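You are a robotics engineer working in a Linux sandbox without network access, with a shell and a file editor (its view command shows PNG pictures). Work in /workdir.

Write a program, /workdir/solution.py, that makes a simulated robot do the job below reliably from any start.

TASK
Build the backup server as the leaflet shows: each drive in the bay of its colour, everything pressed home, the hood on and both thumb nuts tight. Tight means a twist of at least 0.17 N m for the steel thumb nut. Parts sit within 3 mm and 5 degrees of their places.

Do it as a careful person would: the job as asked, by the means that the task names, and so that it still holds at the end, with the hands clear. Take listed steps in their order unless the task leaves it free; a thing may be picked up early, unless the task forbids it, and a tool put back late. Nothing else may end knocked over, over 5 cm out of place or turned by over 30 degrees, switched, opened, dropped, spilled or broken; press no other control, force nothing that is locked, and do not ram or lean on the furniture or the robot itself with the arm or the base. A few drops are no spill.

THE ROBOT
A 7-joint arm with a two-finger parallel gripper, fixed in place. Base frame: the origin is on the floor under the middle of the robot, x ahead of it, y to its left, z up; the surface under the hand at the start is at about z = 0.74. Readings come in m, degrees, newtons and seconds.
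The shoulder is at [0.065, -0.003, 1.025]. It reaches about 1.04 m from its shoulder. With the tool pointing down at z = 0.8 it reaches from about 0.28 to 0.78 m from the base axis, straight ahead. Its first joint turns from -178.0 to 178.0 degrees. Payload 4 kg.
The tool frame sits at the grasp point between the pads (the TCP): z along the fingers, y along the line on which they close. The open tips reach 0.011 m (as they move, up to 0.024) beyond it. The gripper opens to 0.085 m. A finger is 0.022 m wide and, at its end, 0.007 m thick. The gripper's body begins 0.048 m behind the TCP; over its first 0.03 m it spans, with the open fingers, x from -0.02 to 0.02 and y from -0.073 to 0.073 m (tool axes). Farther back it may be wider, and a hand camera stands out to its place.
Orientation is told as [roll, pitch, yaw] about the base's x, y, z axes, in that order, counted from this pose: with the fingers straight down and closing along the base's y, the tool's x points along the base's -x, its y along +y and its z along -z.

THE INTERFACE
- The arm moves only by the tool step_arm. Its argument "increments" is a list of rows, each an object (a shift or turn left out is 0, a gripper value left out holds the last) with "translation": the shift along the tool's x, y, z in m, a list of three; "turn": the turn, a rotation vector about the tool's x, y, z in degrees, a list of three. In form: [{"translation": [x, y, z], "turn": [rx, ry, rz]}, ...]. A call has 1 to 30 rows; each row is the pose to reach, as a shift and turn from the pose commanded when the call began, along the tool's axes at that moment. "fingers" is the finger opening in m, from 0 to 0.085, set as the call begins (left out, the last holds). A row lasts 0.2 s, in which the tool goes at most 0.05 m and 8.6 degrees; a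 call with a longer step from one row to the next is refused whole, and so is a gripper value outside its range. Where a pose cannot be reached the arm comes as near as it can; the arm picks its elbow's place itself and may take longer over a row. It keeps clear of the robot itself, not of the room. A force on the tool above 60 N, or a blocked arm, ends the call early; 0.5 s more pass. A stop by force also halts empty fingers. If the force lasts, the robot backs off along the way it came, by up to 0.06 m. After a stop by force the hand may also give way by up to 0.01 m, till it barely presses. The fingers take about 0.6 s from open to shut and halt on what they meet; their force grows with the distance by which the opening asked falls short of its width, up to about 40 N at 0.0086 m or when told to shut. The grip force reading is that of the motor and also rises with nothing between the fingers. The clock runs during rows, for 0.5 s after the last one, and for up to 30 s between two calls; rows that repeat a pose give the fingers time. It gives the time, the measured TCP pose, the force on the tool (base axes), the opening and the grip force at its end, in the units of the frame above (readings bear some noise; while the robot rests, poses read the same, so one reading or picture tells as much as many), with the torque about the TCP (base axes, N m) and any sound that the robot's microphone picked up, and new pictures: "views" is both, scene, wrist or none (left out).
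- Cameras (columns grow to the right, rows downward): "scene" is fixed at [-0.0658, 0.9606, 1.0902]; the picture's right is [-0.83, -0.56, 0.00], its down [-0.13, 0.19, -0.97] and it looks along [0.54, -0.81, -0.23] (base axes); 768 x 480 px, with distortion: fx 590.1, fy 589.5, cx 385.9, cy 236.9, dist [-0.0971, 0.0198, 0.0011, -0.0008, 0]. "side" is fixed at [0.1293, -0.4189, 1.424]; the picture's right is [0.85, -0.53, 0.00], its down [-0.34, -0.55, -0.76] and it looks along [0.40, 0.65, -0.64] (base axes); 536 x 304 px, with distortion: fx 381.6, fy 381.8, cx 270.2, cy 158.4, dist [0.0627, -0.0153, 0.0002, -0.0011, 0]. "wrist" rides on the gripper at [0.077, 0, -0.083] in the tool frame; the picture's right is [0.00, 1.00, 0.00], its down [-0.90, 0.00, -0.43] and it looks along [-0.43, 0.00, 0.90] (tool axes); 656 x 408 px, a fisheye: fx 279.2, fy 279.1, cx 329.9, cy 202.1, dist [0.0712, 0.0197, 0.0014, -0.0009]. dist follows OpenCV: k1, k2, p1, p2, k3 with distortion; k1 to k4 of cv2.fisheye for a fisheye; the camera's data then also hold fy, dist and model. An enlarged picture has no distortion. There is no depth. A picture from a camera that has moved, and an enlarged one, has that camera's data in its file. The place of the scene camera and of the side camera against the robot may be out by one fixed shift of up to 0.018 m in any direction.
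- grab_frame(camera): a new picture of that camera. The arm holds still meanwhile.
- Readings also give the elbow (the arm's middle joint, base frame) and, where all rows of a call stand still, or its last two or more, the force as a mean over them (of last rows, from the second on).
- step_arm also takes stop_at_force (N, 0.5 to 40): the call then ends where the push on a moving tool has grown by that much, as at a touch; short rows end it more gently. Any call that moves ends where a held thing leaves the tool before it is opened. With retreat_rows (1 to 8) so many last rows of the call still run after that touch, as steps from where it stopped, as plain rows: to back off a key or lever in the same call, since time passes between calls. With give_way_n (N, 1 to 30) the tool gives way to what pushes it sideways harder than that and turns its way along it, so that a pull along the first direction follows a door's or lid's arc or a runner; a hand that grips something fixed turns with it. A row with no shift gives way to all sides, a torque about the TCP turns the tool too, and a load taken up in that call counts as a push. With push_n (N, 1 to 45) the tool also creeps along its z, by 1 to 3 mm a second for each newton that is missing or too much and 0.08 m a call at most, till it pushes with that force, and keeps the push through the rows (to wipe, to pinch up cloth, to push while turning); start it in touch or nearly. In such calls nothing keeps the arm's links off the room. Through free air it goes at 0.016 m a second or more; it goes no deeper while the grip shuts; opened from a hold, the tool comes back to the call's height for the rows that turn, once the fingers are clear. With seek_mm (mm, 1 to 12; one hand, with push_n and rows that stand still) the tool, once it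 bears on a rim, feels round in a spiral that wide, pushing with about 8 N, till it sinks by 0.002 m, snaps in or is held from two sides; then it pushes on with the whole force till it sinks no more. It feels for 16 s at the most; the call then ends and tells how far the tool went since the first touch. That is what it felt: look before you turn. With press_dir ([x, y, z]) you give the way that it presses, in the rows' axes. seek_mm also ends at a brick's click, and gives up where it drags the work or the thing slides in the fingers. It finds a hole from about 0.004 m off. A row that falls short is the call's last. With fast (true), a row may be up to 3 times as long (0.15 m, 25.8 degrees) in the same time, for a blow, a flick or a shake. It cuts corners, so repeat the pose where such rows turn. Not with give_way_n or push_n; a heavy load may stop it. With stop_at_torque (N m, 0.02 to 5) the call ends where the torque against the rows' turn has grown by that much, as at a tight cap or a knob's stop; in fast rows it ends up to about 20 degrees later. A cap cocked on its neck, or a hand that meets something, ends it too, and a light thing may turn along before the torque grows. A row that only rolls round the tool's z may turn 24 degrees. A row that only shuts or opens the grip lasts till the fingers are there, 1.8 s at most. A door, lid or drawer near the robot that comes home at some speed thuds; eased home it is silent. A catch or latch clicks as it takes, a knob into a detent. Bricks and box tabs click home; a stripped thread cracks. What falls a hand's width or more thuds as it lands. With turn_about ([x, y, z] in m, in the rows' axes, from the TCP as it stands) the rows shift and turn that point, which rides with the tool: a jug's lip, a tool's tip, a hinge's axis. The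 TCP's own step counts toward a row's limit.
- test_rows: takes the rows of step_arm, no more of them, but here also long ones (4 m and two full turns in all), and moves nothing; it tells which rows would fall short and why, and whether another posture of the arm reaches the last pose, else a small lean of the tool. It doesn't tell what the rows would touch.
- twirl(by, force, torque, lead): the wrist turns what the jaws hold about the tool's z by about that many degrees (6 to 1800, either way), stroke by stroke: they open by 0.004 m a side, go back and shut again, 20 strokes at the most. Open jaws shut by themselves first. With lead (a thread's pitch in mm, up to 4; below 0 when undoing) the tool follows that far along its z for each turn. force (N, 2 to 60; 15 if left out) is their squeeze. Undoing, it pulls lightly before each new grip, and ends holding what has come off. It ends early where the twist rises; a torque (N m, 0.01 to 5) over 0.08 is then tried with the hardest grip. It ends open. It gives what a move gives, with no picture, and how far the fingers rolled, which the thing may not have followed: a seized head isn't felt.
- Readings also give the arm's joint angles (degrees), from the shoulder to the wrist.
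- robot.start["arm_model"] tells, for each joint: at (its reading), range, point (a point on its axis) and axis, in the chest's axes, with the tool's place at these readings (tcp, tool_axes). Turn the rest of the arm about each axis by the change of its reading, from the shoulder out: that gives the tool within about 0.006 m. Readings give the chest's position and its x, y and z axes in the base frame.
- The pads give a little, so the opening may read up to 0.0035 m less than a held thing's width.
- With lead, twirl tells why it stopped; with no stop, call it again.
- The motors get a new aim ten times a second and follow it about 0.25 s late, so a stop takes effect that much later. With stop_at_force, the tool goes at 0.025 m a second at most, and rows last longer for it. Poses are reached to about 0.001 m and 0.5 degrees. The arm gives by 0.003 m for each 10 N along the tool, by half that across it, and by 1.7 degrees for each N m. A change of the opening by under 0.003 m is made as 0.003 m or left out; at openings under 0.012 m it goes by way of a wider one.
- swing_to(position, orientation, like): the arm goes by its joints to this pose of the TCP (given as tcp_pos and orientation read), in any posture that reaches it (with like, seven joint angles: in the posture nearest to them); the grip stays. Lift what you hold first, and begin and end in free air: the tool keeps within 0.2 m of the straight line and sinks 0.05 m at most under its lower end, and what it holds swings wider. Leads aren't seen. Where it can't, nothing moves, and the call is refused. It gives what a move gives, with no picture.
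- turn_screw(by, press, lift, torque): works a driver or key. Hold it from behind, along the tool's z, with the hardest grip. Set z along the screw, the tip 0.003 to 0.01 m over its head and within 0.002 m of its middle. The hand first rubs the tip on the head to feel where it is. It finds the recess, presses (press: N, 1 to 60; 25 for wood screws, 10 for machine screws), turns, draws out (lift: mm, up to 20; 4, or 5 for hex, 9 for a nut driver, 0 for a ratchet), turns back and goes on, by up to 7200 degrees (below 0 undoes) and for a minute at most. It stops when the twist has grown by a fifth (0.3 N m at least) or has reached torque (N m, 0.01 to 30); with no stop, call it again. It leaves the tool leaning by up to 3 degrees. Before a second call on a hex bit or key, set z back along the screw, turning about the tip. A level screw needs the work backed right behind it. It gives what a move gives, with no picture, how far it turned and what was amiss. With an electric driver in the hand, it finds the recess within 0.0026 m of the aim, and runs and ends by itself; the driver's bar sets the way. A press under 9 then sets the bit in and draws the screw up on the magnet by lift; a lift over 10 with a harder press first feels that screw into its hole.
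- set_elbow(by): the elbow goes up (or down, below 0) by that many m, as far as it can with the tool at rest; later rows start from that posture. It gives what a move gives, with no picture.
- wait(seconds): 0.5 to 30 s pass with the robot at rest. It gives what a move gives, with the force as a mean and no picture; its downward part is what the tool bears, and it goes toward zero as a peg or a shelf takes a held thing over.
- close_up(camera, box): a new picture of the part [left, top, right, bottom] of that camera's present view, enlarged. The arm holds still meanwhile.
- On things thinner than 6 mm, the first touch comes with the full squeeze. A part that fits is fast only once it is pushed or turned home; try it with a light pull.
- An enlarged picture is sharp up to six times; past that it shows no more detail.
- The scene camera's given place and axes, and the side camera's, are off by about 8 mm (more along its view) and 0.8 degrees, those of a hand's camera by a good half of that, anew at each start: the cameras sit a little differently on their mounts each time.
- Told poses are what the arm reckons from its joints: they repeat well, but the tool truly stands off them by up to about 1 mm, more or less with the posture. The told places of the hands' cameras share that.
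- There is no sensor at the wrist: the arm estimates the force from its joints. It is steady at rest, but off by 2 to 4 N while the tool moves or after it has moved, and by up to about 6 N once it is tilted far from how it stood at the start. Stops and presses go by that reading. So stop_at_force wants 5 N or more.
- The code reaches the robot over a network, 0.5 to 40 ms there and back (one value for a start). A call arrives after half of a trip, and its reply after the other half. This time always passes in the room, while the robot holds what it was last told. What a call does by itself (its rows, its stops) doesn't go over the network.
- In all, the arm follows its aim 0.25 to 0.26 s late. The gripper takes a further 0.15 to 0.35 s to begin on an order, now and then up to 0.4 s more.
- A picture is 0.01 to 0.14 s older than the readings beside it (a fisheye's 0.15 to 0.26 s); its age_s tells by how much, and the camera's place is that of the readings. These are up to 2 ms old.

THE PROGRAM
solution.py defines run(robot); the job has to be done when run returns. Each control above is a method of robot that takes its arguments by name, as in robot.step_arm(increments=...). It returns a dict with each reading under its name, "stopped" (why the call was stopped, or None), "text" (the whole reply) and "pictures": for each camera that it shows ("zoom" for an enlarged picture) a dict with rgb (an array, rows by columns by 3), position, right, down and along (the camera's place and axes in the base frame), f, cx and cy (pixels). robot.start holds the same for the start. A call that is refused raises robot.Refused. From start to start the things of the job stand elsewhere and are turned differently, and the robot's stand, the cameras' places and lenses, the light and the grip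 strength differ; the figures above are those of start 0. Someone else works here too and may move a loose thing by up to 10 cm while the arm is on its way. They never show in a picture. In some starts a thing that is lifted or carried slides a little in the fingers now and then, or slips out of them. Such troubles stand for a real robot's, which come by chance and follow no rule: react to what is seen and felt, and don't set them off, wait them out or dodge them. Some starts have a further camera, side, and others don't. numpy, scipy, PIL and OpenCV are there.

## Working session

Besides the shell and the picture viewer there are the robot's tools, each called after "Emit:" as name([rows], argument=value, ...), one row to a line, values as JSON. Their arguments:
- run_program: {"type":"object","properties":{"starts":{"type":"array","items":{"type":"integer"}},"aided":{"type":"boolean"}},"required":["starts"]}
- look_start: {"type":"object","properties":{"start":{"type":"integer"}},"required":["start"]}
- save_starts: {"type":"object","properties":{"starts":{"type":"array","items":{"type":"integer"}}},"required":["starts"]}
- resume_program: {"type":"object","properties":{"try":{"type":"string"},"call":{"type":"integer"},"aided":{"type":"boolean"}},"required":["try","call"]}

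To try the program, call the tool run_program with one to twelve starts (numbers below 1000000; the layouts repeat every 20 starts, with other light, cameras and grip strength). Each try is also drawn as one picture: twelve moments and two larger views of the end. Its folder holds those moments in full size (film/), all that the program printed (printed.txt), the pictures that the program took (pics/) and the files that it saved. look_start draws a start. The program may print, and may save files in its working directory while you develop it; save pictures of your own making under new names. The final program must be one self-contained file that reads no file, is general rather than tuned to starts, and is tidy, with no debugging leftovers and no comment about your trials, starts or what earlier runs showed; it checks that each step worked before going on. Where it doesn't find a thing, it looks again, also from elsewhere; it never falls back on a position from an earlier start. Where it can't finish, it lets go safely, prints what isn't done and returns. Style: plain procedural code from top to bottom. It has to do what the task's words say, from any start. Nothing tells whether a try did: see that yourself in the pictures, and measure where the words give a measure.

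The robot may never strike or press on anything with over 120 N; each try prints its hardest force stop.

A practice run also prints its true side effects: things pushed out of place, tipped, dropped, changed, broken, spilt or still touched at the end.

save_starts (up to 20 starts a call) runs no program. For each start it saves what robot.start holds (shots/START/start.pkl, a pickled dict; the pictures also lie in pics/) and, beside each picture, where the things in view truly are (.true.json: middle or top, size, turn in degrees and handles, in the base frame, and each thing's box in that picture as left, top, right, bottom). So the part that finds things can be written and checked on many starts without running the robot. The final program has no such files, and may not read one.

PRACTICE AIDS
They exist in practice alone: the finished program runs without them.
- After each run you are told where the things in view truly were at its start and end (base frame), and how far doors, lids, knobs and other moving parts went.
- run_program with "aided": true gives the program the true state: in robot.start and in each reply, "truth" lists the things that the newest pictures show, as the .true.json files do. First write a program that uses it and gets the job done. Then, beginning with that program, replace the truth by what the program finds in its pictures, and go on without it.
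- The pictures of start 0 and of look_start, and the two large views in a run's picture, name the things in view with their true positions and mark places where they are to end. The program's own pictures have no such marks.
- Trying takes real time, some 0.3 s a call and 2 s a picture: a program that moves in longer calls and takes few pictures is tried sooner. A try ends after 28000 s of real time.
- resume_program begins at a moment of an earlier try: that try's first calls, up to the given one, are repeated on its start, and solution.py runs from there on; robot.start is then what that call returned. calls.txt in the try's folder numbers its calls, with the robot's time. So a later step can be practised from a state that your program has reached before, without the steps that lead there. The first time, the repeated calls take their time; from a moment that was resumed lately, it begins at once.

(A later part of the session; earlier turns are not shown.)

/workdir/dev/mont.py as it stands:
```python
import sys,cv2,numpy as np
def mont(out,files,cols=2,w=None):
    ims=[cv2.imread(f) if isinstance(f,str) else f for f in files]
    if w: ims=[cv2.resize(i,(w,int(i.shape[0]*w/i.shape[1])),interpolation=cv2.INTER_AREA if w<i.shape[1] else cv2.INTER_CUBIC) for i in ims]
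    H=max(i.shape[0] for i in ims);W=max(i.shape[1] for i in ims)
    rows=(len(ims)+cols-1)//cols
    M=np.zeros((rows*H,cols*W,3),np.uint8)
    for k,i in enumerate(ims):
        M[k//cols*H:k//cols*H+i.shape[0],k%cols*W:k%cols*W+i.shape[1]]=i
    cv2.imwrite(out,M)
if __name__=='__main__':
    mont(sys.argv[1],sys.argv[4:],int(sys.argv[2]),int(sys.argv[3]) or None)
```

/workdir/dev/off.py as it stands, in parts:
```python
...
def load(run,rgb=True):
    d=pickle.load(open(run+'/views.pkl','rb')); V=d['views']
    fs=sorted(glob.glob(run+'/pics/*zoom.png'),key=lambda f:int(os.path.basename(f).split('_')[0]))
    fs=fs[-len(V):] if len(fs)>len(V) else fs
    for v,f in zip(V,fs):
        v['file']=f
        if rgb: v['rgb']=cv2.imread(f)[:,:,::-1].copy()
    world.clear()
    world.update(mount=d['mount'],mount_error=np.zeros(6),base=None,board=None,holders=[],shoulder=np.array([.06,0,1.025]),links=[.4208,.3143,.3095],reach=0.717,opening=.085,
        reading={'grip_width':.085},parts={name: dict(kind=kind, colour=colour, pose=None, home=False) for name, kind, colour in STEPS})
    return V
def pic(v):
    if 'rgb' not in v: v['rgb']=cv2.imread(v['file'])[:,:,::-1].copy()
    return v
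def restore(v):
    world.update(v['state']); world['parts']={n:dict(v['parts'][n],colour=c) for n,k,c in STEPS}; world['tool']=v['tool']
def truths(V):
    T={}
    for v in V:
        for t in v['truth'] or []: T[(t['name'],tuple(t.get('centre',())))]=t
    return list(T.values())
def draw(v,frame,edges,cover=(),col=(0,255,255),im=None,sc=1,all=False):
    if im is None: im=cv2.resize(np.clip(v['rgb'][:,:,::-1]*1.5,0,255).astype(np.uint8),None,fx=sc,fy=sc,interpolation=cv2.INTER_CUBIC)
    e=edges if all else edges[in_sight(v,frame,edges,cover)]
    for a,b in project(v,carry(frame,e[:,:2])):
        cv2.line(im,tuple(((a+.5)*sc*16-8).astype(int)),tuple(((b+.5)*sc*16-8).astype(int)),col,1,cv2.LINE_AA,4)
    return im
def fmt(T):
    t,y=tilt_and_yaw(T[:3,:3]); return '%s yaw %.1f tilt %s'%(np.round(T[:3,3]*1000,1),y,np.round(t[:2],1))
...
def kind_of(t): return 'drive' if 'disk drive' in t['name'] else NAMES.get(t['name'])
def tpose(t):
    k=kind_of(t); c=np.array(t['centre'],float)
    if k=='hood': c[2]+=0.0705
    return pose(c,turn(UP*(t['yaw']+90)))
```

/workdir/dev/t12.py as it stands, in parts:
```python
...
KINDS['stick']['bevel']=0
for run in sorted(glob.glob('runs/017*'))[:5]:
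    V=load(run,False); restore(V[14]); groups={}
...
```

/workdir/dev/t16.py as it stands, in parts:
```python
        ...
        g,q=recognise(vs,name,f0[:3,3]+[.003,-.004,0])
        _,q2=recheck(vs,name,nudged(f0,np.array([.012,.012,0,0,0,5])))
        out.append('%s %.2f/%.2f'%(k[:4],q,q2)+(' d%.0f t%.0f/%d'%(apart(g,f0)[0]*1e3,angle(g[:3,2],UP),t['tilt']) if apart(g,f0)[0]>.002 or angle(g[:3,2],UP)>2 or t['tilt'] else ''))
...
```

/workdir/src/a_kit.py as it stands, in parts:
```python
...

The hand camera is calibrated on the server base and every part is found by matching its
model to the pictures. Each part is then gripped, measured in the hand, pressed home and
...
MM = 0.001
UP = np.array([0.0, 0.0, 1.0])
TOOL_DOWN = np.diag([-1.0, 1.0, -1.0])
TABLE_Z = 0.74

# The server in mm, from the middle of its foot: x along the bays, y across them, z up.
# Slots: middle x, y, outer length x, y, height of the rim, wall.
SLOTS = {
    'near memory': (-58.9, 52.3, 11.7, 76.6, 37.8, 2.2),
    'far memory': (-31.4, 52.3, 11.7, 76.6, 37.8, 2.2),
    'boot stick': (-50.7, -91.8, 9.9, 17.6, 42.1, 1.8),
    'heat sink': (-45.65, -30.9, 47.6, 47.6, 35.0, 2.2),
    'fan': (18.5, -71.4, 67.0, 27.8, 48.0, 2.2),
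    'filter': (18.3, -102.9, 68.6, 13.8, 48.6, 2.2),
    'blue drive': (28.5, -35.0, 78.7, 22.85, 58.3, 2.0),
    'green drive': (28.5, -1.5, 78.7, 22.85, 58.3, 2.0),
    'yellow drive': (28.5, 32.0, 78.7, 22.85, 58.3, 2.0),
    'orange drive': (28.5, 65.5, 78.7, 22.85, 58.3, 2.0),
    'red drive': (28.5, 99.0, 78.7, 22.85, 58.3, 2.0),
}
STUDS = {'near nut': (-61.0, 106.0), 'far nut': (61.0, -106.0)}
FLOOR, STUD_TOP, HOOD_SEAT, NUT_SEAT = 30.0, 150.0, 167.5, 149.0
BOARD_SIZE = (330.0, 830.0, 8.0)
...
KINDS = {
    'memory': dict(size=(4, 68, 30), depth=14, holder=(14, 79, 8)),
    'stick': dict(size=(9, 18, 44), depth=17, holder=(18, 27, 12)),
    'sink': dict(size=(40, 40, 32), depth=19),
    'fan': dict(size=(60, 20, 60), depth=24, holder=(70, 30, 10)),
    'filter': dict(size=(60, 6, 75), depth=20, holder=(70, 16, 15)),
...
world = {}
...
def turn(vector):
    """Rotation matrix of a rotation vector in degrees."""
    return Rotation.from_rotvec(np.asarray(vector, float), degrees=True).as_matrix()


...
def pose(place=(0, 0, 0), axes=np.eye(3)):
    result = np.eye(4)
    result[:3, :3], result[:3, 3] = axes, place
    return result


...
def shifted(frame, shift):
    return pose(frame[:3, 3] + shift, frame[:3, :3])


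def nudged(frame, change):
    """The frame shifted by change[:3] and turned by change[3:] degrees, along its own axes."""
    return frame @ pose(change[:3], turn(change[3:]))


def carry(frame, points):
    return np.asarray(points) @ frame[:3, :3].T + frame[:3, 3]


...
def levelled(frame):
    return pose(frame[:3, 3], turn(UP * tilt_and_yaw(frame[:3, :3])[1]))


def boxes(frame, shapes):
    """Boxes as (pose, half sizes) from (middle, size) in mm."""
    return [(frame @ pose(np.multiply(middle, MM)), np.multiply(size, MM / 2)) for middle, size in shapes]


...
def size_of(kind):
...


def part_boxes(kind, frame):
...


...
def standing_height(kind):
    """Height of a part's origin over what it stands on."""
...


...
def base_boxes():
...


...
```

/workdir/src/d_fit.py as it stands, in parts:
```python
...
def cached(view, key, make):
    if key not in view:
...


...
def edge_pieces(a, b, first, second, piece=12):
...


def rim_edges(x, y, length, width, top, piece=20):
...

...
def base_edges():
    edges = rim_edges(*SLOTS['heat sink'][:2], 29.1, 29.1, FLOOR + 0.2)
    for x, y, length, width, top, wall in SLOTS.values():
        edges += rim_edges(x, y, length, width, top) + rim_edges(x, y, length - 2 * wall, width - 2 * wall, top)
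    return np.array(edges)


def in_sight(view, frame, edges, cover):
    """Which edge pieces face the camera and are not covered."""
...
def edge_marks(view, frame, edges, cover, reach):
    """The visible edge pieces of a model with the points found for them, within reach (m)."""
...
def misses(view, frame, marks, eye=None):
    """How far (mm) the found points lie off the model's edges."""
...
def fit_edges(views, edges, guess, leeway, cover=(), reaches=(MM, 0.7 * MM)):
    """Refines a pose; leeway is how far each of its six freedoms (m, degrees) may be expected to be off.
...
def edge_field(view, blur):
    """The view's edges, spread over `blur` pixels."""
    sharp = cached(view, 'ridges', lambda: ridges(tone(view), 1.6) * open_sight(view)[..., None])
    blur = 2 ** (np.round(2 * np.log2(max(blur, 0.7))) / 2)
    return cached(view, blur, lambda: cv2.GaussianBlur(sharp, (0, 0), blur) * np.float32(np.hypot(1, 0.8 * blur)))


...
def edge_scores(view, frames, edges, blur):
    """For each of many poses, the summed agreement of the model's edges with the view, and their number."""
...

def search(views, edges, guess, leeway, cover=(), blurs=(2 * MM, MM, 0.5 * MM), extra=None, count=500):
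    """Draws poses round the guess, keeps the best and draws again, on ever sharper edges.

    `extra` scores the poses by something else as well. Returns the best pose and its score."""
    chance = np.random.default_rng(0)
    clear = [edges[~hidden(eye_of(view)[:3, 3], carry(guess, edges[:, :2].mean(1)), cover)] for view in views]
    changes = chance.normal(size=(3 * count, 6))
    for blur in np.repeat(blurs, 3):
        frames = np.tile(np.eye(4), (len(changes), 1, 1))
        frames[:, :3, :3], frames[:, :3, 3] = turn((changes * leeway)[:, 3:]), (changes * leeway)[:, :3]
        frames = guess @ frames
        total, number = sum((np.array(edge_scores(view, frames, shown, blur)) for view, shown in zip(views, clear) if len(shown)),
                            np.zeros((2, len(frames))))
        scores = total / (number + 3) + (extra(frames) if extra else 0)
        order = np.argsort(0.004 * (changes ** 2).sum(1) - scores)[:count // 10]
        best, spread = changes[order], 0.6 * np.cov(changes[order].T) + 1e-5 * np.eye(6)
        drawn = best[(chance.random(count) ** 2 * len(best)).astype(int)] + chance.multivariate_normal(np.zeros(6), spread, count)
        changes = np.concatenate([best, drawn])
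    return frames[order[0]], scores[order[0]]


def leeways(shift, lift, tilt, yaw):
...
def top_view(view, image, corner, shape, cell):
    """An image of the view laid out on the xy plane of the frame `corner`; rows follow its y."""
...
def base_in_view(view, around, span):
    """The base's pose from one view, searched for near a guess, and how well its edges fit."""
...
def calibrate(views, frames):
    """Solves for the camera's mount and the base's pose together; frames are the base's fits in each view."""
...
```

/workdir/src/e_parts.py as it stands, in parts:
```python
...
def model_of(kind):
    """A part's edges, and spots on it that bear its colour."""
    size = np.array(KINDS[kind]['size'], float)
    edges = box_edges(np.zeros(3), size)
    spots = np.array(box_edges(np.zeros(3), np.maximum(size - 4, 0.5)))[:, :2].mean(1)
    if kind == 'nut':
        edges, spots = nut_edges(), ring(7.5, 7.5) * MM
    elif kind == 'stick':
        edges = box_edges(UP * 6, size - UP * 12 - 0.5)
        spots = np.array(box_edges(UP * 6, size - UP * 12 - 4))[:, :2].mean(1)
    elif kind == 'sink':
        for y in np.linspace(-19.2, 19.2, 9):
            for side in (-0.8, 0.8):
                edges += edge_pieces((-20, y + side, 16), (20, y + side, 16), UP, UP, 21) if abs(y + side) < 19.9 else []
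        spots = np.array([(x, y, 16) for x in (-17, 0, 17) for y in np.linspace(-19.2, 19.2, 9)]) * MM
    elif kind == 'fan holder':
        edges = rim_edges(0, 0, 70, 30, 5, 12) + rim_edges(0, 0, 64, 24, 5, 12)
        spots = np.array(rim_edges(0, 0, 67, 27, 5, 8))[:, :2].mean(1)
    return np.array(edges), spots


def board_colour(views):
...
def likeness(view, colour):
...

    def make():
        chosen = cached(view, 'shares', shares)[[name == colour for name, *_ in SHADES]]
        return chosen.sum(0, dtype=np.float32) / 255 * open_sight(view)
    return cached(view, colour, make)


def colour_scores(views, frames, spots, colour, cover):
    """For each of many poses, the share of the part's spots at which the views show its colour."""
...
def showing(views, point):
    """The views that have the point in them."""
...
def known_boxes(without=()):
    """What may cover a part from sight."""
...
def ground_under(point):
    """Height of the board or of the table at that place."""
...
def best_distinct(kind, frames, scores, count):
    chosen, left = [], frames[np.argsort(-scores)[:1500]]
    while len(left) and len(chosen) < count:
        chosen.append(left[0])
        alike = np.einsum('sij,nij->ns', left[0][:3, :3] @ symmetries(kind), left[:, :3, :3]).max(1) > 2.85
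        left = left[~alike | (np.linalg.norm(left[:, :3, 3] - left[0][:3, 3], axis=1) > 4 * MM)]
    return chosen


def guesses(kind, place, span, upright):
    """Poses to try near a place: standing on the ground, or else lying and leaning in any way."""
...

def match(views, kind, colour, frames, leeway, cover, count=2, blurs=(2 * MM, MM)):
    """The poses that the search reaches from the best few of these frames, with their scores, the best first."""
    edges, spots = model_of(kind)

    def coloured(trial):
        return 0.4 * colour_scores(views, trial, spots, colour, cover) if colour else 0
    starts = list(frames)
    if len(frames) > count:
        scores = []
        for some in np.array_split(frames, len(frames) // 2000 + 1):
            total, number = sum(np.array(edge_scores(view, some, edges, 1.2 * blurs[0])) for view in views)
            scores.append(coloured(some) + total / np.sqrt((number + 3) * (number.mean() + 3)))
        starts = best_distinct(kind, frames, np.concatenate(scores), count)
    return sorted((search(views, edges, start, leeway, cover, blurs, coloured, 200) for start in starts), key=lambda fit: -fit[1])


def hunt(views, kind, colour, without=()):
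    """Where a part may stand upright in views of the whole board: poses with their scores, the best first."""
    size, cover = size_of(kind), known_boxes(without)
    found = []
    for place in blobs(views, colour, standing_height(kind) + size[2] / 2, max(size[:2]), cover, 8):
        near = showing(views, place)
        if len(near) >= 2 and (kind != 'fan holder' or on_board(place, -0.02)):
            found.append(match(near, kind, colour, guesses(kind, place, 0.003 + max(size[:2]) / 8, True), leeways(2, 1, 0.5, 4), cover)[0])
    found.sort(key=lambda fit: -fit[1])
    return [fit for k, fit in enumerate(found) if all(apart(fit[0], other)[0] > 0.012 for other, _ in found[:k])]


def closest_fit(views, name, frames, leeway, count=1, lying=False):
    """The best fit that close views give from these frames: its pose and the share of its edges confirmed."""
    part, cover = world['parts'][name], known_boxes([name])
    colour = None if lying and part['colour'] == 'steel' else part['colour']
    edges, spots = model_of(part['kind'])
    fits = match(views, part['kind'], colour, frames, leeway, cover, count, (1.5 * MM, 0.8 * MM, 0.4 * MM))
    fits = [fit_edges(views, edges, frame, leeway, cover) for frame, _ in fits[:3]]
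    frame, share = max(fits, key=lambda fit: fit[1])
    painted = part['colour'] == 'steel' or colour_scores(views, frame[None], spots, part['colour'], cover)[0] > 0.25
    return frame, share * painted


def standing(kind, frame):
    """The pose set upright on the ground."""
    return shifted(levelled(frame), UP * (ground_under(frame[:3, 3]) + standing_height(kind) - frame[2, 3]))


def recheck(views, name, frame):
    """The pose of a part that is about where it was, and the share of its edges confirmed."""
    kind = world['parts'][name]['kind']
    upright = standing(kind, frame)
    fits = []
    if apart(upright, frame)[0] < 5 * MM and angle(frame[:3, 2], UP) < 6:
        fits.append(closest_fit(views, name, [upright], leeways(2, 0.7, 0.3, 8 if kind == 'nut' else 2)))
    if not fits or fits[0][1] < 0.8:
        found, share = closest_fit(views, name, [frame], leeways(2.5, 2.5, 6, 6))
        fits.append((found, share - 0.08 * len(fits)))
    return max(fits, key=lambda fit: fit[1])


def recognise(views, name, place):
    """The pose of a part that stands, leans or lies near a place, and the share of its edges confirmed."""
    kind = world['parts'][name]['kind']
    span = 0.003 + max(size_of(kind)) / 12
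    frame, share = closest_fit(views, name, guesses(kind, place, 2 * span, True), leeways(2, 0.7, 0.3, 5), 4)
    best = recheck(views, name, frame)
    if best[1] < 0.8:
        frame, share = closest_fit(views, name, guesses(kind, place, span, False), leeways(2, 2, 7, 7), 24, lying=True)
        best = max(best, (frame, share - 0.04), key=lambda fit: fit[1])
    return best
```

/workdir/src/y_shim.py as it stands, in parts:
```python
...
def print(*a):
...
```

```bash
cd /workdir && python - <<'EOF'
s=open('src/d_fit.py').read()
s=s.replace('''    return cached(view, blur, lambda: cv2.GaussianBlur(sharp, (0, 0), blur) * np.float32(np.hypot(1, 0.8 * blur)))
''','''
    def make():
        field = cv2.GaussianBlur(sharp, (0, 0), blur) * np.float32(1.3 * np.hypot(1, 0.8 * blur))
        return field / (1 + (field ** 2).sum(2, keepdims=True) ** 2 * 4) ** 0.25
    return cached(view, blur, make)
''')
s=s.replace('''        frames = np.tile(np.eye(4), (len(changes), 1, 1))
        frames[:, :3, :3], frames[:, :3, 3] = turn((changes * leeway)[:, 3:]), (changes * leeway)[:, :3]
        frames = guess @ frames
''','''        frames = guess @ many_poses(changes * leeway)
''')
s=s.replace('''def search(views''','''def many_poses(changes):
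    frames = np.tile(np.eye(4), (len(changes), 1, 1))
    frames[:, :3, :3], frames[:, :3, 3] = turn(changes[:, 3:]), changes[:, :3]
    return frames


def search(views''')
open('src/d_fit.py','w').write(s)
s=open('src/e_parts.py').read()
a=s.index('def match'); b=s.index('def hunt')
s=s[:a]+'''def match(views, kind, colour, frames, leeway, cover, count=2, blurs=(2 * MM, MM)):
    """The poses that the search reaches from the best few of these frames, with their scores, the best first."""
    edges, spots = model_of(kind)
    chance = np.random.default_rng(2)

    def coloured(trial):
        return 0.4 * colour_scores(views, trial, spots, colour, cover) if colour else 0

    def rate(trial, blur):
        scores = []
        for some in np.array_split(trial, len(trial) // 2000 + 1):
            total, number = sum(np.array(edge_scores(view, some, edges, blur)) for view in views)
            scores.append(coloured(some) + total / np.sqrt((number + 3) * (number.mean() + 3)))
        return np.concatenate(scores)
    if len(frames) > count:
        frames = best_distinct(kind, frames, rate(frames, blurs[0]), len(frames) // 150)
        for stride, blur in zip((1, 0.8, 0.6, 0.4), np.repeat(blurs[:2], 2)):
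            steps = many_poses(np.vstack([np.zeros(6), chance.normal(size=(29, 6))]) * leeway * stride)
            trial = frames[:, None] @ steps
            scores = rate(trial.reshape(-1, 4, 4), blur).reshape(len(frames), -1)
            frames = trial[np.arange(len(frames)), scores.argmax(1)]
        frames = best_distinct(kind, frames, scores.max(1), count)
    return sorted((search(views, edges, start, leeway, cover, blurs, coloured, 200) for start in frames), key=lambda fit: -fit[1])


'''+s[b:]
s=s.replace("[:1500]]","[:8000]]").replace("    return chosen\n","    return np.array(chosen)\n")
a=s.index('def closest_fit')
s=s[:a]+'''def closest_fit(views, name, frames, leeway, count=1, lying=False):
    """The best fit that close views give from these frames: its pose and, from 0 to 1, how sure it is."""
    part, cover = world['parts'][name], known_boxes([name])
    kind, colour = part['kind'], part['colour']
    edges, spots = model_of(kind)
    for other in world['parts'].values():
        if other is not part and other['kind'] == kind and other['pose'] is not None and len(frames) > 1:
            frames = frames[np.linalg.norm(frames[:, :3, 3] - other['pose'][:3, 3], axis=1) > 0.02]
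    fits = []
    for frame, _ in match(views, kind, None if lying and colour == 'steel' else colour, frames, leeway, cover, count, (1.5 * MM, 0.8 * MM, 0.4 * MM)):
        frame, share = fit_edges(views, edges, frame, leeway, cover)
        painted = colour == 'steel' or colour_scores(views, frame[None], spots, colour, cover)[0] > 0.25
        fits.append((frame, painted * (share + 1.5 * balance(views, frame, edges, cover)) / 2))
    return max(fits, key=lambda fit: fit[1])


def balance(views, frame, edges, cover):
    """How well a model's edges show, giving those along each of its three axes nearly the same say."""
    sums = np.zeros((3, 2))
    for view in views:
        shown = edges[in_sight(view, frame, edges, cover)]
        along = np.abs(shown[:, 1] - shown[:, 0]).argmax(1)
        for axis in set(along):
            sums[axis] += np.ravel(edge_scores(view, frame[None], shown[along == axis], 0.4 * MM))
    say = np.minimum(sums[:, 1], 4)
    return say @ (sums[:, 0] / (sums[:, 1] + 1e-6)) / max(say.sum(), 6)


def standing(kind, frame):
    """The pose set upright on the ground."""
    return shifted(levelled(frame), UP * (ground_under(frame[:3, 3]) + standing_height(kind) - frame[2, 3]))


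def recognise(views, name, place):
    """The pose of a part that stands, leans or lies near a place, and how sure it is."""
    kind = world['parts'][name]['kind']
    span = 0.003 + max(size_of(kind)) / 12
    upright, sureness = closest_fit(views, name, guesses(kind, place, 2 * span, True), leeways(2, 0.7, 0.3, 5), 3)
    fits = [(upright, sureness + 0.06)]
    if kind == 'nut' or sureness < SURE:
        fits.append(closest_fit(views, name, upright[None], leeways(2.5, 2.5, 7, 6)))
    if max(fit[1] for fit in fits) < SURE:
        fits.append(closest_fit(views, name, guesses(kind, place, span, False), leeways(2, 2, 7, 7), 5, lying=True))
    return max(fits, key=lambda fit: fit[1])
'''
open('src/e_parts.py','w').write(s)
s=open('src/a_kit.py').read()
s=s.replace("TABLE_Z = 0.74\n","TABLE_Z = 0.74\nSURE, DOUBTFUL = 0.72, 0.55\n")
open('src/a_kit.py','w').write(s)
s=open('dev/t16.py').read()
s=s.replace("_,q2=recheck(vs,name,nudged(f0,np.array([.012,.012,0,0,0,5])))","_,q2=closest_fit(vs,name,nudged(f0,np.array([.012,.012,0,0,0,5]))[None],leeways(2.5,2.5,6,6))")
s=s.replace("        g,q=rec","""        world['parts']['near memory']['pose']=pose(f0[:3,3]+[.05 if f0[0,3]<world['base'][0,3]-.15 else -.05,0,0]) if k=='memory' else None
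        g,q=rec""")
open('dev/t16.py','w').write(s)
EOF
(python dev/t16.py 'runs/017_start2*' > v/o1.txt & python dev/t16.py 'runs/017_start3*' > v/o2.txt; wait; cat v/o1.txt v/o2.txt)
```

```text
23 12 stic 1.00/0.37 | driv 0.97/0.27 | filt 1.01/0.39 | driv 0.91/0.38 | fan 0.99/0.38 | nut 1.00/0.22 | nut 0.99/0.28 | memo 0.80/0.62 | memo 0.89/0.48 | sink 0.71/0.44 d8 t0/0 | hood 0.80/0.00
24 11 stic 0.95/0.36 | driv 0.93/0.36 | filt 1.00/0.38 | nut 0.95/0.67 | driv 0.91/0.28 | fan 0.94/0.28 | memo 0.88/0.61 | memo 0.83/0.51 d2 t1/0 | nut 0.91/0.85 | hood 0.77/0.00 | sink 0.80/0.38 d2 t0/0
25 12 stic 1.00/0.40 | driv 0.99/0.29 | filt 1.00/0.42 | driv 1.00/0.44 | fan 0.99/0.36 | nut 0.99/0.17 | nut 0.94/0.28 d1 t15/15 | sink 0.86/0.36 | memo 0.75/0.67 d3 t4/0 | memo 0.87/0.60 | hood 1.01/0.00
26 12 stic 0.98/0.36 | driv 0.93/0.30 | filt 1.03/0.59 | driv 0.91/0.33 | fan 0.95/0.37 | nut 0.93/0.27 d2 t15/15 | nut 0.95/0.15 | memo 0.94/0.56 | memo 0.83/0.61 | hood 0.90/0.00 | sink 0.80/0.48
29 12 stic 0.91/0.37 d3 t1/0 | driv 1.01/0.31 | filt 0.96/0.41 | nut 0.87/0.15 | driv 1.00/0.28 | fan 0.98/0.39 | nut 0.92/0.23 | memo 0.99/0.45 d3 t1/0 | memo 0.90/0.53 | hood 0.89/0.58 d3 t5/0 | sink 0.81/0.43
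30 12 stic 0.91/0.41 d2 t0/0 | driv 0.98/0.89 | filt 0.90/0.44 | fan 0.89/0.38 | driv 0.83/0.35 | nut 0.88/0.30 d3 t15/15 | nut 0.86/0.76 d2 t1/0 | sink 0.76/0.37 | memo 0.98/0.42 | memo 0.98/0.54 d2 t1/0 | hood 0.83/0.20
31 13 stic 1.00/0.42 | driv 1.01/0.32 | filt 1.00/0.63 | fan 0.90/0.42 | driv 0.96/0.28 | nut 0.93/0.53 | nut 0.80/0.26 d2 t90/90 | memo 0.89/0.51 | memo 1.03/0.46 | hood 0.79/0.00 | sink 0.73/0.46
34 12 stic 0.99/0.41 | driv 0.96/0.35 | filt 0.95/0.39 | fan 0.79/0.40 | driv 0.96/0.28 | nut 0.98/0.50 | nut 1.01/0.34 | memo 0.78/0.53 d2 t1/0 | memo 0.87/0.55 | hood 0.78/0.00 d1 t4/0 | sink 0.79/0.58
36 15 stic 0.96/0.34 | driv 1.03/0.33 | filt 1.02/0.40 | nut 0.95/0.23 | driv 0.97/0.28 | fan 1.02/0.44 | nut 0.80/0.25 d2 t56/55 | memo 0.75/0.60 d2 t5/0 | memo 0.89/0.00 | sink 0.66/0.50 | hood 0.86/0.37 d2 t1/0
37 12 stic 0.95/0.42 | driv 0.89/0.27 | filt 1.02/0.46 | fan 0.91/0.30 | driv 0.96/0.29 | nut 0.93/0.24 | nut 0.90/0.16 d2 t14/14 | sink 0.77/0.38 | memo 0.79/0.55 d3 t7/0 | memo 0.82/0.58 | hood 0.90/0.00
```

```bash
cd /workdir && cat > dev/t18.py <<'EOF'
exec(open('/workdir/dev/off.py').read())
ims=[]
for run in ['runs/017_start23','runs/017_start36']:
    V=load(run,False); restore(V[14]); world['board_colour']=board_colour([pic(dict(v)) for v in V[7:14]])
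    t=[t for t in truths(V) if kind_of(t)=='sink'][0]
    vs=[pic(v) for v in V[14:] if np.linalg.norm(v['args'][0][:2]-t['centre'][:2])<.005]
    g,q=closest_fit(vs,'heat sink',tpose(t)[None],leeways(1,1.5,.3,2)); print(q,fmt(g),fmt(tpose(t)))
    for v in vs: ims.append(draw(v,g,model_of('sink')[0],sc=2)[256:1056,256:1056])
mont('v/a.png',ims,4,450)
EOF
python dev/t18.py
```

```text
0.6223916594918155 [426.7 523.4 763.5] yaw -11.2 tilt [0. 0.] [427. 524. 764.] yaw -11.0 tilt [0. 0.]
0.5693992617770568 [353.5 631.5 763.2] yaw 10.0 tilt [-0.  0.] [354. 632. 764.] yaw 10.0 tilt [0. 0.]
```

View /workdir/v/a.png

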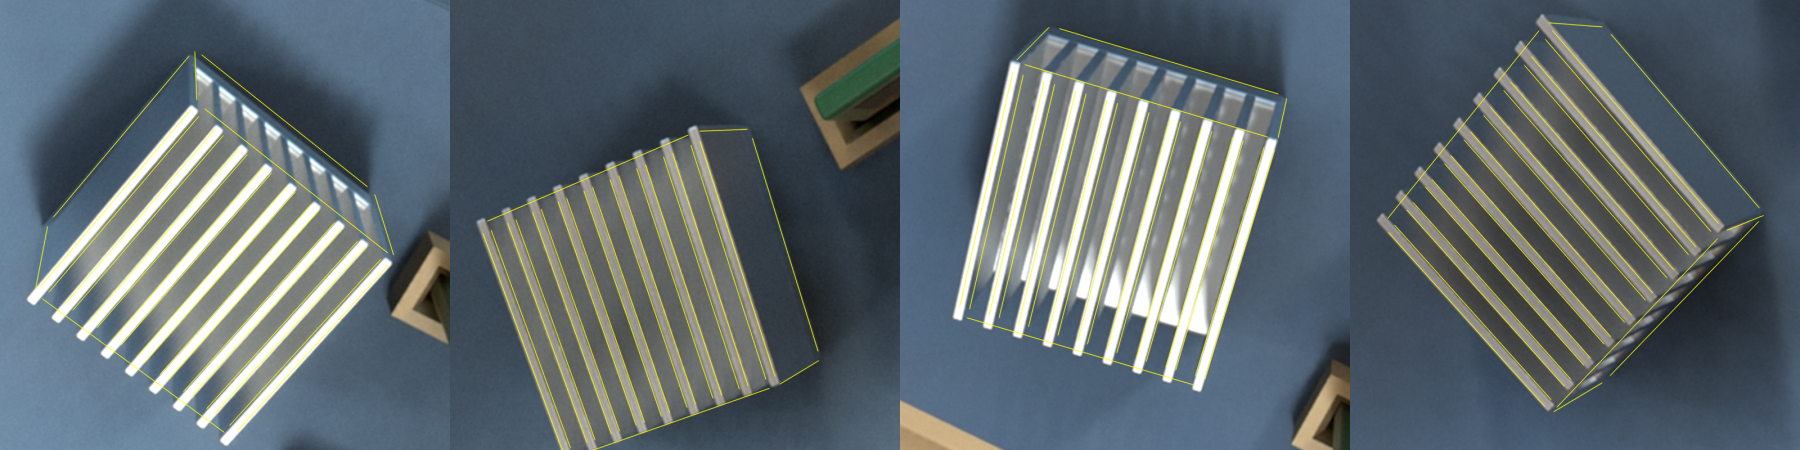

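```bash
cd /workdir && cat > dev/t19.py <<'EOF'
exec(open('/workdir/dev/off.py').read())
np.set_printoptions(suppress=True,linewidth=200,precision=2)
for run in ['runs/017_start23','runs/017_start36','runs/017_start25','runs/017_start31']:
    V=load(run,False); restore(V[14])
    t=[t for t in truths(V) if kind_of(t)=='sink'][0]
    vs=[pic(v) for v in V[14:] if np.linalg.norm(v['args'][0][:2]-t['centre'][:2])<.005]
    for v in vs[:1]:
        im=top_view(v,v['rgb'].astype(np.float32).mean(2),tpose(t)@pose((-.025,-.025,.016)),(500,500),.0001)
        p=im[:,150:350].mean(1); g=np.gradient(p); pk=[k for k in range(3,497) if abs(g[k])==np.abs(g[k-3:k+4]).max() and abs(g[k])>.35*np.abs(g).max()]
        e=np.array(pk)*.1-25; print(e-(e[0]+e[-1])/2)
        r=im[p>np.percentile(p,80)].mean(0); g=np.gradient(r); print(' len',(g.argmin()-g.argmax())*.1)
EOF
python dev/t19.py
```

```text
[-20.25 -18.95 -15.35 -14.05 -10.45  -9.15  -5.55  -4.25  -0.75   0.65   4.15   5.55   9.05  10.45  13.95  15.35  18.85  20.25]
 len 40.6
[-20.25 -18.95 -15.25 -14.05 -10.45  -9.15  -5.55  -4.25  -0.65   0.55   4.25   5.45   9.05  10.35  13.95  15.25  18.85  20.25]
 len 40.6
[-20.  -18.7 -15.1 -13.9 -10.3  -9.   -5.5  -4.2  -0.6   0.7   4.2   5.5   9.1  10.3  13.9  15.2  18.7  20. ]
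 len 40.0
[-20.1 -18.6 -15.7 -15.2 -14.1 -13.7 -11.3 -10.3  -9.2  -5.5  -4.3  -0.6   0.5   2.1   4.3   5.4   9.1  10.3  14.   15.2  18.9  20.1]
 len 40.2
```

```bash
cd /workdir && python - <<'EOF'
s=open('src/e_parts.py').read()
a=s.index("    elif kind == 'sink':"); b=s.index("    elif kind == 'fan holder'")
s=s[:a]+'''    elif kind == 'sink':
        fins = np.linspace(-19.4, 19.4, 9)
        edges = [edge for edge in edges if edge[0][2] + edge[1][2] < 0.031 and abs(edge[0][1]) > 0.0199]
        for y, side in itertools.product(fins, (-1, 1)):
            edges += edge_pieces((-20, y + 0.6 * side, 16), (20, y + 0.6 * side, 16), UP, UP, 21)
            edges += edge_pieces((20 * side, y - 0.7, 16), (20 * side, y + 0.7, 16), UP, UP)
        spots = np.array([(x, y, 16) for x in (-18, 0, 18) for y in fins]) * MM
'''+s[b:]
open('src/e_parts.py','w').write(s)
EOF
cat > dev/t20.py <<'EOF'
exec(open('/workdir/dev/off.py').read())
np.set_printoptions(suppress=True,linewidth=200,precision=2)
ALL=[]
for run in sorted(glob.glob('runs/017*')):
    V=load(run,False); restore(V[14]); T=[t for t in truths(V[7:14]) if kind_of(t) in('drive','filter','memory','fan','sink') ]
    hold=[]
    for t in T:
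        k=kind_of(t)
        if 'holder' in KINDS[k] and k!='fan':
            h=KINDS[k]['holder']; hold+=boxes(shifted(tpose(t),-UP*standing_height(k)),[((0,0,h[2]/2),h)])
    M=[]
    for i,v in enumerate(V[7:]):
        v=pic(dict(v))
        for t in T:
            k=kind_of(t); f=tpose(t)
            if not showing([v],f[:3,3]) or (i<7 and k in('sink','memory')): continue
            cover=hold+base_boxes()+[b for o in T if o is not t for b in part_boxes(kind_of(o),tpose(o))]; e=model_of(k)[0]
            if in_sight(v,f,e,cover).sum()<10: continue
            g,s=search([v],e,f,leeways(2,2,.3,.5),cover,(1.5*MM,.7*MM),count=100)
            if s>.4: M.append((i,{x:v[x] for x in('told','f','middle')},f,edge_marks(v,g,e,cover,.7*MM)))
    n=len(V)-7; old=world['mount_error'].copy(); lee=np.concatenate([leeways(6,8,.6,.6),[.01],np.full(3*n,.4*MM)])
    def res(x,ff):
        c=x*lee; w=c[7:].reshape(-1,3)
        e=np.concatenate([misses(dict(v,f=v['f']*(1+ff*c[6])),shifted(f,w[i]),m,nudged(v['told'],c[:6]))*m[2] for i,v,f,m in M])/.4
        return np.concatenate([np.sign(e)*np.sqrt(2*np.sqrt(1+e**2)-2),2*x])
    x0=np.zeros(len(lee)); x0[:6]=old/lee[:6]
    c=least_squares(res,x0,args=(0,),method='lm',max_nfev=1500).x*lee
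    c2=least_squares(res,c/lee,args=(1,),method='lm',max_nfev=1000).x*lee
    sc=np.array([1e3]*3+[1]*3); print(run[-2:],len(M),old*sc,c[:6]*sc,'wob',c[7:].reshape(-1,3).std(0)*1e3,'| f',round(c2[6]*100,2),c2[2]*1e3,flush=True)
    b=[t for t in truths(V) if t['name']=='server base'][0]
    ALL.append((run,c[:6],pose((*b['centre'][:2],.748))))
pickle.dump(ALL,open('dev/mounts.pkl','wb'))
EOF
time python dev/t20.py
```

```text
23 45 [  4.69  -3.26 -14.01  -0.23  -0.13   0.14] [  4.86  -3.11 -10.04   0.03  -0.08   0.05] wob [0.12 0.32 0.14] | f 0.11 -10.358096090381581
24 43 [ 4.23 -0.02 -1.86  0.25 -0.41  0.07] [ 3.65 -0.16  1.37  0.38 -0.39  0.04] wob [0.21 0.16 0.11] | f 0.36 0.37975600023939077
25 47 [ 2.16  0.48 -7.26 -0.32 -0.04  0.05] [ 1.27  1.08 -5.16 -0.14  0.28 -0.23] wob [0.25 0.21 0.14] | f -0.17 -4.712610731126182
26 44 [ 1.9  -1.54  3.08  0.5  -0.57  0.05] [ 1.65 -0.94  5.43  0.73 -0.4  -0.05] wob [0.14 0.16 0.1 ] | f 0.12 5.118245960340277
29 47 [ 1.24 -0.15 -8.47 -0.06 -0.9   0.45] [ 1.34 -0.38 -4.8   0.01 -1.04  0.58] wob [0.3  0.4  0.12] | f 0.29 -5.592553907549295
30 49 [ 1.1  -0.85 -2.06 -0.8  -0.59  0.02] [ 0.86  0.41  0.71 -0.6  -0.65  0.33] wob [0.27 0.37 0.19] | f 0.25 0.07413384968782645
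31 46 [ 2.14  0.95 -8.39 -0.26 -0.55  0.02] [ 1.67  1.63 -6.   -0.   -0.43  0.07] wob [0.28 0.27 0.14] | f 0.14 -6.3801839965774025
34 50 [ 1.51  1.24 -6.7   0.11  0.68  0.28] [ 1.05  0.73 -3.45  0.2   0.65  0.22] wob [0.39 0.28 0.12] | f 0.19 -3.9396114180552777
36 44 [ 0.58  3.84  0.04 -0.36 -0.09  0.02] [ 0.26  3.59  3.22 -0.16  0.04 -0.19] wob [0.28 0.23 0.14] | f 0.48 1.9740026416930114
37 47 [ 3.42  7.16 -7.42  0.24 -0.27 -0.01] [ 2.75  7.07 -3.99  0.51 -0.09 -0.24] wob [0.22 0.25 0.11] | f 0.05 -4.124736081976115
real	1m5.176s
user	1m2.441s
sys	0m2.784s
```

```bash
cd /workdir && cat > dev/t21.py <<'EOF'
exec(open('/workdir/dev/off.py').read())
np.set_printoptions(suppress=True,linewidth=200,precision=2)
ALL=pickle.load(open('dev/mounts.pkl','rb')); D=[]
for run,me,B in ALL:
    V=load(run,False); restore(V[14]); old=world['base']
    for v in V[1:7]:
        v=pic(dict(v)); 
        f,q=fit_edges([v],base_edges(),search([v],base_edges(),old,leeways(1,1,.2,.2),blurs=(MM,.5*MM),count=100)[0],leeways(1,1,.2,.2))
        marks={}
        for n,(x,y,l,w,top,wall) in SLOTS.items():
            for inner in (0,1):
                e=np.array(rim_edges(x,y,l-2*wall*inner,w-2*wall*inner,top,10)); marks[n,inner]=(in_sight(v,f,e,()),edge_marks(v,f,e,(),.7*MM),e)
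        e=np.array(rim_edges(*SLOTS['heat sink'][:2],29.1,29.1,30.2,10)); marks['chip',0]=(in_sight(v,f,e,()),edge_marks(v,f,e,(),.7*MM),e)
        D.append(({k:v[k] for k in('told','f','middle')},nudged(v['told'],me),B,marks))
out={}
for n,s in list(SLOTS.items())+[('chip',(*SLOTS['heat sink'][:2],29.1,29.1,30.2,0))]:
    s=np.array(s)
    def res(p):
        r=[]
        for v,eye,B,marks in D:
            for inner in (0,1)[:1 if n=='chip' else 2]:
                vis,m,e=marks[n,inner]
                if not len(m[0]): continue
                ends=m[0].copy(); 
                ends[...,:2]=(ends[...,:2]-s[:2]*MM)*(p[2:4]-2*p[5]*inner)/(s[2:4]-2*s[5]*inner)+p[:2]*MM; ends[...,2]=p[4]*MM
                r.append(misses(v,B,(ends,*m[1:]),eye)*m[2])
        return np.concatenate(r+[(p-s)*.01])
    o=least_squares(res,s,loss='soft_l1',f_scale=.4); print(n,o.x,'was',s,'rms',np.round(np.median(np.abs(o.fun)),2))
EOF
time python dev/t21.py
```

```text
near memory [-58.43  52.14  11.34  75.6   37.64   2.12] was [-58.9  52.3  11.7  76.6  37.8   2.2] rms 0.41
far memory [-31.17  52.13  11.41  75.62  37.73   2.09] was [-31.4  52.3  11.7  76.6  37.8   2.2] rms 0.4
boot stick [-50.28 -90.64   9.68  17.29  41.4    1.64] was [-50.7 -91.8   9.9  17.6  42.1   1.8] rms 0.48
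heat sink [-45.25 -30.23  47.45  47.38  35.35   1.87] was [-45.65 -30.9   47.6   47.6   35.     2.2 ] rms 0.43
fan [ 18.49 -70.48  66.64  27.51  47.39   1.85] was [ 18.5 -71.4  67.   27.8  48.    2.2] rms 0.45
filter [  18.1  -101.77   67.78   13.52   47.51    2.05] was [  18.3 -102.9   68.6   13.8   48.6    2.2] rms 0.48
blue drive [ 28.13 -34.24  77.7   22.5   57.87   1.95] was [ 28.5  -35.    78.7   22.85  58.3    2.  ] rms 0.48
green drive [28.14 -1.13 77.64 22.41 57.87  1.87] was [28.5  -1.5  78.7  22.85 58.3   2.  ] rms 0.47
yellow drive [28.14 32.03 77.74 22.44 57.97  1.94] was [28.5  32.   78.7  22.85 58.3   2.  ] rms 0.45
orange drive [28.16 65.28 77.8  22.44 57.75  1.94] was [28.5  65.5  78.7  22.85 58.3   2.  ] rms 0.53
red drive [28.15 98.45 77.76 22.37 57.75  1.91] was [28.5  99.   78.7  22.85 58.3   2.  ] rms 0.53
chip [-45.27 -30.31  28.62  28.58  29.62   0.  ] was [-45.65 -30.9   29.1   29.1   30.2    0.  ] rms 0.45
real	0m12.814s
user	0m14.891s
sys	0m0.599s
```

```bash
cd /workdir && python - <<'EOF'
s=open('src/a_kit.py').read()
a=s.index("SLOTS = {"); b=s.index("FLOOR, STUD_TOP")
s=s[:a]+'''SLOTS = {
    'near memory': (-58, 52, 11.2, 75.2, 38, 2),
    'far memory': (-31, 52, 11.2, 75.2, 38, 2),
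    'boot stick': (-50, -90, 9.6, 17.2, 42, 1.7),
    'heat sink': (-45, -30, 47.2, 47.2, 35.5, 2),
    'fan': (18, -70, 67.2, 27.2, 48, 2),
    'filter': (18, -101, 67.2, 13.2, 48, 2),
    'blue drive': (28, -34, 77.2, 22.2, 58, 2),
    'green drive': (28, -1, 77.2, 22.2, 58, 2),
    'yellow drive': (28, 32, 77.2, 22.2, 58, 2),
    'orange drive': (28, 65, 77.2, 22.2, 58, 2),
    'red drive': (28, 98, 77.2, 22.2, 58, 2),
}
STUDS = {'near nut': (-60, 105), 'far nut': (60, -105)}
'''+s[b:]
open('src/a_kit.py','w').write(s)
s=open('src/d_fit.py').read()
s=s.replace("29.1, 29.1, FLOOR + 0.2","28.4, 28.4, FLOOR")
open('src/d_fit.py','w').write(s)
EOF
cat > dev/t22.py <<'EOF'
exec(open('/workdir/dev/off.py').read())
np.set_printoptions(suppress=True,linewidth=200,precision=2)
ALL=pickle.load(open('dev/mounts.pkl','rb')); sc=np.array([1e3]*3+[1]*3); D=[]; ims=[]
for run,me,B in ALL:
    V=load(run,False); restore(V[14]); old=world['base']; vs=[pic(dict(v)) for v in V[1:7]]; world['mount_error']=np.zeros(6); world['parts']={n:dict(p,pose=None) for n,p in world['parts'].items()}
    F=[base_in_view(v,old,.03) for v in vs]; w=calibrate(vs,[f for f,q in F]); D.append((world['mount_error']-me)*sc)
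    print(run[-2:],np.round([q for f,q in F],2),D[-1],(world['base'][:3,3]-B[:3,3])*1e3,round(w*1e3,1))
    if len(ims)<12:
      for v in vs:
        for x,y in STUDS.values():
            p=carry(world['base'],np.array([x,y,150])*MM)
            if showing([v],p) and len(ims)<16:
                im=top_view(v,v['rgb'][:,:,::-1],world['base']@pose(np.array([x-10,y-10,150])*MM),(200,200),.0001).copy(); cv2.circle(im,(100,100),30,(0,0,255),1); cv2.putText(im,str(x),(5,15),0,.5,(0,255,255)); ims.append(im)
print(np.mean(D,0),np.std(D,0)); mont('v/a.png',ims,8)
EOF
time python dev/t22.py
```

```text
23 [0.95 0.88 0.85 0.9  0.86 0.89] [-0.23 -1.09  0.44 -0.28 -0.04  0.06] [-0.37  0.28  0.9 ] 0.5
24 [0.94 0.86 0.87 0.89 0.85 0.86] [ 0.58 -0.99  1.   -0.17 -0.04  0.06] [-0.03 -0.43  0.16] 0.4
25 [0.94 0.91 0.85 0.9  0.88 0.91] [ 1.06 -1.61  1.25 -0.2  -0.3   0.14] [ 0.13  0.77 -0.33] 0.2
26 [0.89 0.87 0.87 0.9  0.87 0.89] [ 0.3  -1.79  1.7  -0.29 -0.18  0.08] [-0.13  0.28 -0.44] 0.5
29 [0.88 0.86 0.89 0.87 0.88 0.89] [-0.1  -1.02  0.81 -0.15  0.16 -0.24] [ 0.23 -0.98  0.59] 0.5
30 [0.92 0.91 0.87 0.9  0.86 0.92] [ 0.17 -2.17  1.57 -0.2   0.07 -0.32] [ 1.06  0.37 -0.75] 0.3
31 [0.92 0.88 0.87 0.9  0.84 0.91] [ 0.26 -1.61  2.02 -0.26 -0.09 -0.05] [-0.25 -0.19 -0.63] 0.5
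34 [0.94 0.82 0.87 0.89 0.86 0.88] [ 0.39 -0.65  1.05 -0.14  0.05  0.03] [ 0.1  -0.79  0.19] 0.5
36 [0.96 0.87 0.87 0.9  0.87 0.89] [ 0.2  -0.86  1.08 -0.21 -0.1   0.19] [-0.52 -0.16  0.08] 0.4
37 [0.95 0.9  0.87 0.91 0.89 0.93] [ 0.58 -0.9   0.99 -0.26 -0.16  0.18] [-0.6  -0.1   0.28] 0.4
[ 0.32 -1.27  1.19 -0.22 -0.06  0.01] [0.35 0.47 0.44 0.05 0.13 0.16]
real	0m16.754s
user	0m17.180s
sys	0m0.415s
```

View /workdir/v/a.png

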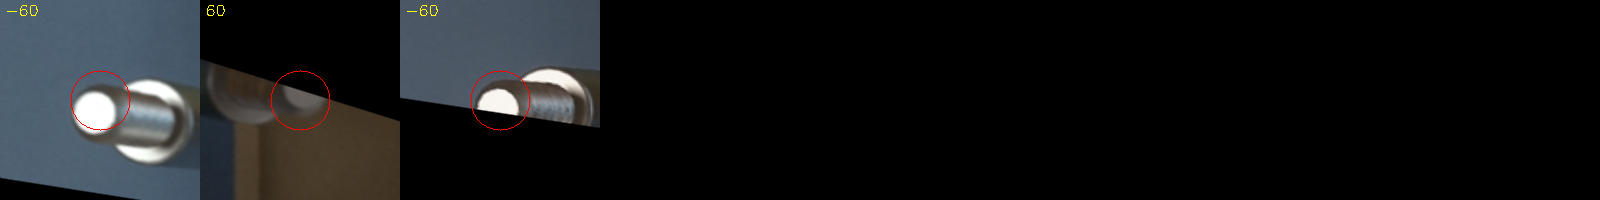

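```bash
cd /workdir && cat runs/01[1-5]_start0/printed.txt runs/01[1-5]_start0/log.txt 2>/dev/null | grep -o -i -E "(heard|twirl|the tool went|it sank|the twist|held thing|rolled|stopped)[^'|]*" | sed -E 's/[-0-9.]+/#/g' | sort | uniq -c | sort -rn | head -20 | cut -c1-220; grep -n -i -B1 -A12 "def press\|def nut" dev/lib.py dev/e1.py dev/m5.py | head -70 | cut -c1-220; cat dev/m5.py | cut -c1-220
```

```text
     10 rolled: #
      6 stopped in row #: the force on the tool changed by as much as was asked; the commanded pose now lies on the row
      5 twirl # [#, #, #] [#, #, #] F [#, #, #] w # #  [
      3 stopped in row #: the force on the tool changed by as much as was asked; the commanded pos 
      1 twirl # [#, #, #] [#, #, #] F [#, #, #] w # # the twist at the wrist rose to the torque asked for [
      1 twirl # [#, #, #] [#, #, #] F [#, #, #] w # # the jaws are shut, and hold nothing [
      1 the tool went since the first touch: [#, #, #]
      1 stopped: the twist at the wrist rose to the torque asked for
      1 stopped: the jaws are shut, and hold nothing
      1 stopped in row #: the torque grew by the amount asked; the commanded pose is now the measu 
      1 stopped in row #: the held thing left the tool; the commanded pose is now the measured one 
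      1 stopped in row #: it sank and bears again, or is held from two sides; the commanded pose  [
      1 heard: snap
dev/lib.py-61-    print(tag, r['clock'], r['tcp_pos'], r['orientation'], 'F', r['contact_force'], 'w', r['grip_width'], r['gripper_force'], (r['stopped'] or '')[:90], [e for e in extra(r) if not e.startswith(('mean force
dev/lib.py:62:def press(n,rows=10,**kw):
dev/lib.py-63-    d=S['R'].T@[0,0,-1]
dev/lib.py-64-    r=S['r'].step_arm(increments=[{}]*rows,push_n=n,press_dir=d.tolist(),**kw); S['last']=r; return r
--
dev/e1.py-1-B=np.array([0.51,0.23,0.748])
dev/e1.py:2:def press(n,rows=10,**kw):
dev/e1.py-3-    d=S['R'].T@[0,0,-1]
dev/e1.py-4-    r=S['r'].step_arm(increments=[{}]*rows,push_n=n,press_dir=d.tolist(),**kw); S['last']=r; return r
dev/e1.py-5-def job(name,src,dst,Rs,R,w,depth,openw,rise,err=(0,0,0),seek=None,hi=1.04,n=40,**kw):
dev/e1.py-6-    offs=-Rs[:,2]*tip(w)+[0,0,-depth]
dev/e1.py-7-    off=-R[:,2]*tip(w)+[0,0,-depth]
dev/e1.py-8-    src=np.array(src); dst=np.array(dst)
dev/e1.py-9-    move([*S['p'][:2],hi]); move([*(src+offs)[:2],hi],Rs,fingers=openw)
dev/e1.py-10-    move(src+offs+[0,0,0.03]); move(src+offs,step=0.015,hold=1)
dev/e1.py-11-    show(fingers(0.0),name+' shut')
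dev/e1.py-12-    show(move(S['p']+[0,0,0.03],step=0.01),'lift')
dev/e1.py-13-    show(move([*S['p'][:2],hi]),'up'); zoom(110,(330,210))
dev/e1.py-14-    show(move([*(dst+off)[:2],hi],R),'over'); show(move(dst+off+err+[0,0,rise+0.008],hold=2),'above'); zoom(150,(330,200))
--
dev/e1.py-27-    r=S['r'].step_arm(**kw); S['last']=r; return r
dev/e1.py:28:def nut(r): print('      ',r['torque'],[(t['centre'],t['yaw'],t['tilt']) for t in r['truth'] if 'nut' in t['name'] and t['centre'][2]>.8])
dev/e1.py-29-
dev/e1.py-30-def run(robot):
dev/e1.py-31-    init(robot)
dev/e1.py-32-    swing([0.45,0.3,1.08],down(200))
dev/e1.py-33-    def look(T,d,yaw,lean,az,half):
dev/e1.py-34-        R=tilt(yaw,lean,az); r=move(campose(T,d,R),R,hold=1); zoom(half)
dev/e1.py-35-    for T in ([0.448,0.336,0.898],[0.572,0.124,0.898]):
dev/e1.py-36-        look(T,0.2,180,25,0,55); look(T,0.2,90,0,0,55); look(T,0.2,180,0,0,55); look(T,0.2,270,0,0,55)
dev/e1.py-37-    move([0.45,0.3,1.08],down(230))
dev/e1.py-38-    job('hood',[0.53,0.513,0.902],B+[0,0,0.170],tilt(270,30,90),tilt(270,30,90),0.016,0.013,0.04,0.016,hi=1.08,n=40,give_way_n=2)
dev/e1.py-39-    move(S['p']+[0,0,0.05]); move([0.4,0.2,1.05],down(180))
dev/e1.py-40-    job('nut',[0.462,-0.033,0.763],B+[-0.062,0.106,0.158],down(180),down(180),0.024,0.011,0.04,0.008,n=8,hi=1.0,give_way_n=2,seek=3)
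import sys; sys.path.insert(0,'dev')
from vis import *
P=[loadpic(f) for f in sorted(glob.glob('runs/015_start0/pics/*zoom.png'))]
cal=np.array([1.4,-.15,.07,-11.66,-6.09,.3])/1000
B=np.array([.51,.23,.748])
uv=np.array([(161.5,148),(485-328,151),(817-656,151.5),(1151-984,159),(164,488-328),(495.5-328,485-328),(820.5-656,488-328),(1144-984,485-328)])*2+.5
for k in (0,4):
    X=triang([(P[i],uv[i]) for i in range(k,k+4)],cal); print((X-B)*1000,[np.round(project(P[i],cal,X)-uv[i],1) for i in range(k,k+4)])
    print([np.round((backproject(P[i],cal,uv[i],.898)-B)*1000,1) for i in range(k,k+4)])
P=[loadpic(f) for f in sorted(glob.glob('runs/011_start0/pics/*zoom.png'))]
from mont import mont
ims=[]
for i in (5,7,8,9):
    E=[]
    for y in (-180,-227,-274,-321,-368): E+=rect(35,y,77.5,22.5,18,1)+rect(35,y,70,15,100,1)
    E+=rect(-110,-200,68,28,10,1)+rect(-110,-265,68,14,15,1)+rect(-110,-265,60,6,75,1)+rect(-110,-335,14,22,12,1)+rect(-110,-335,9,18,44,1)
    for x in (-125,-175): E+=rect(x,220,12,76,8,1)+rect(x,220,4,68,30,1)
    ims.append(draw(P[i],project(P[i],cal,np.array(E)/1000+B),1))
mont('v/a.png',ims,2)
```

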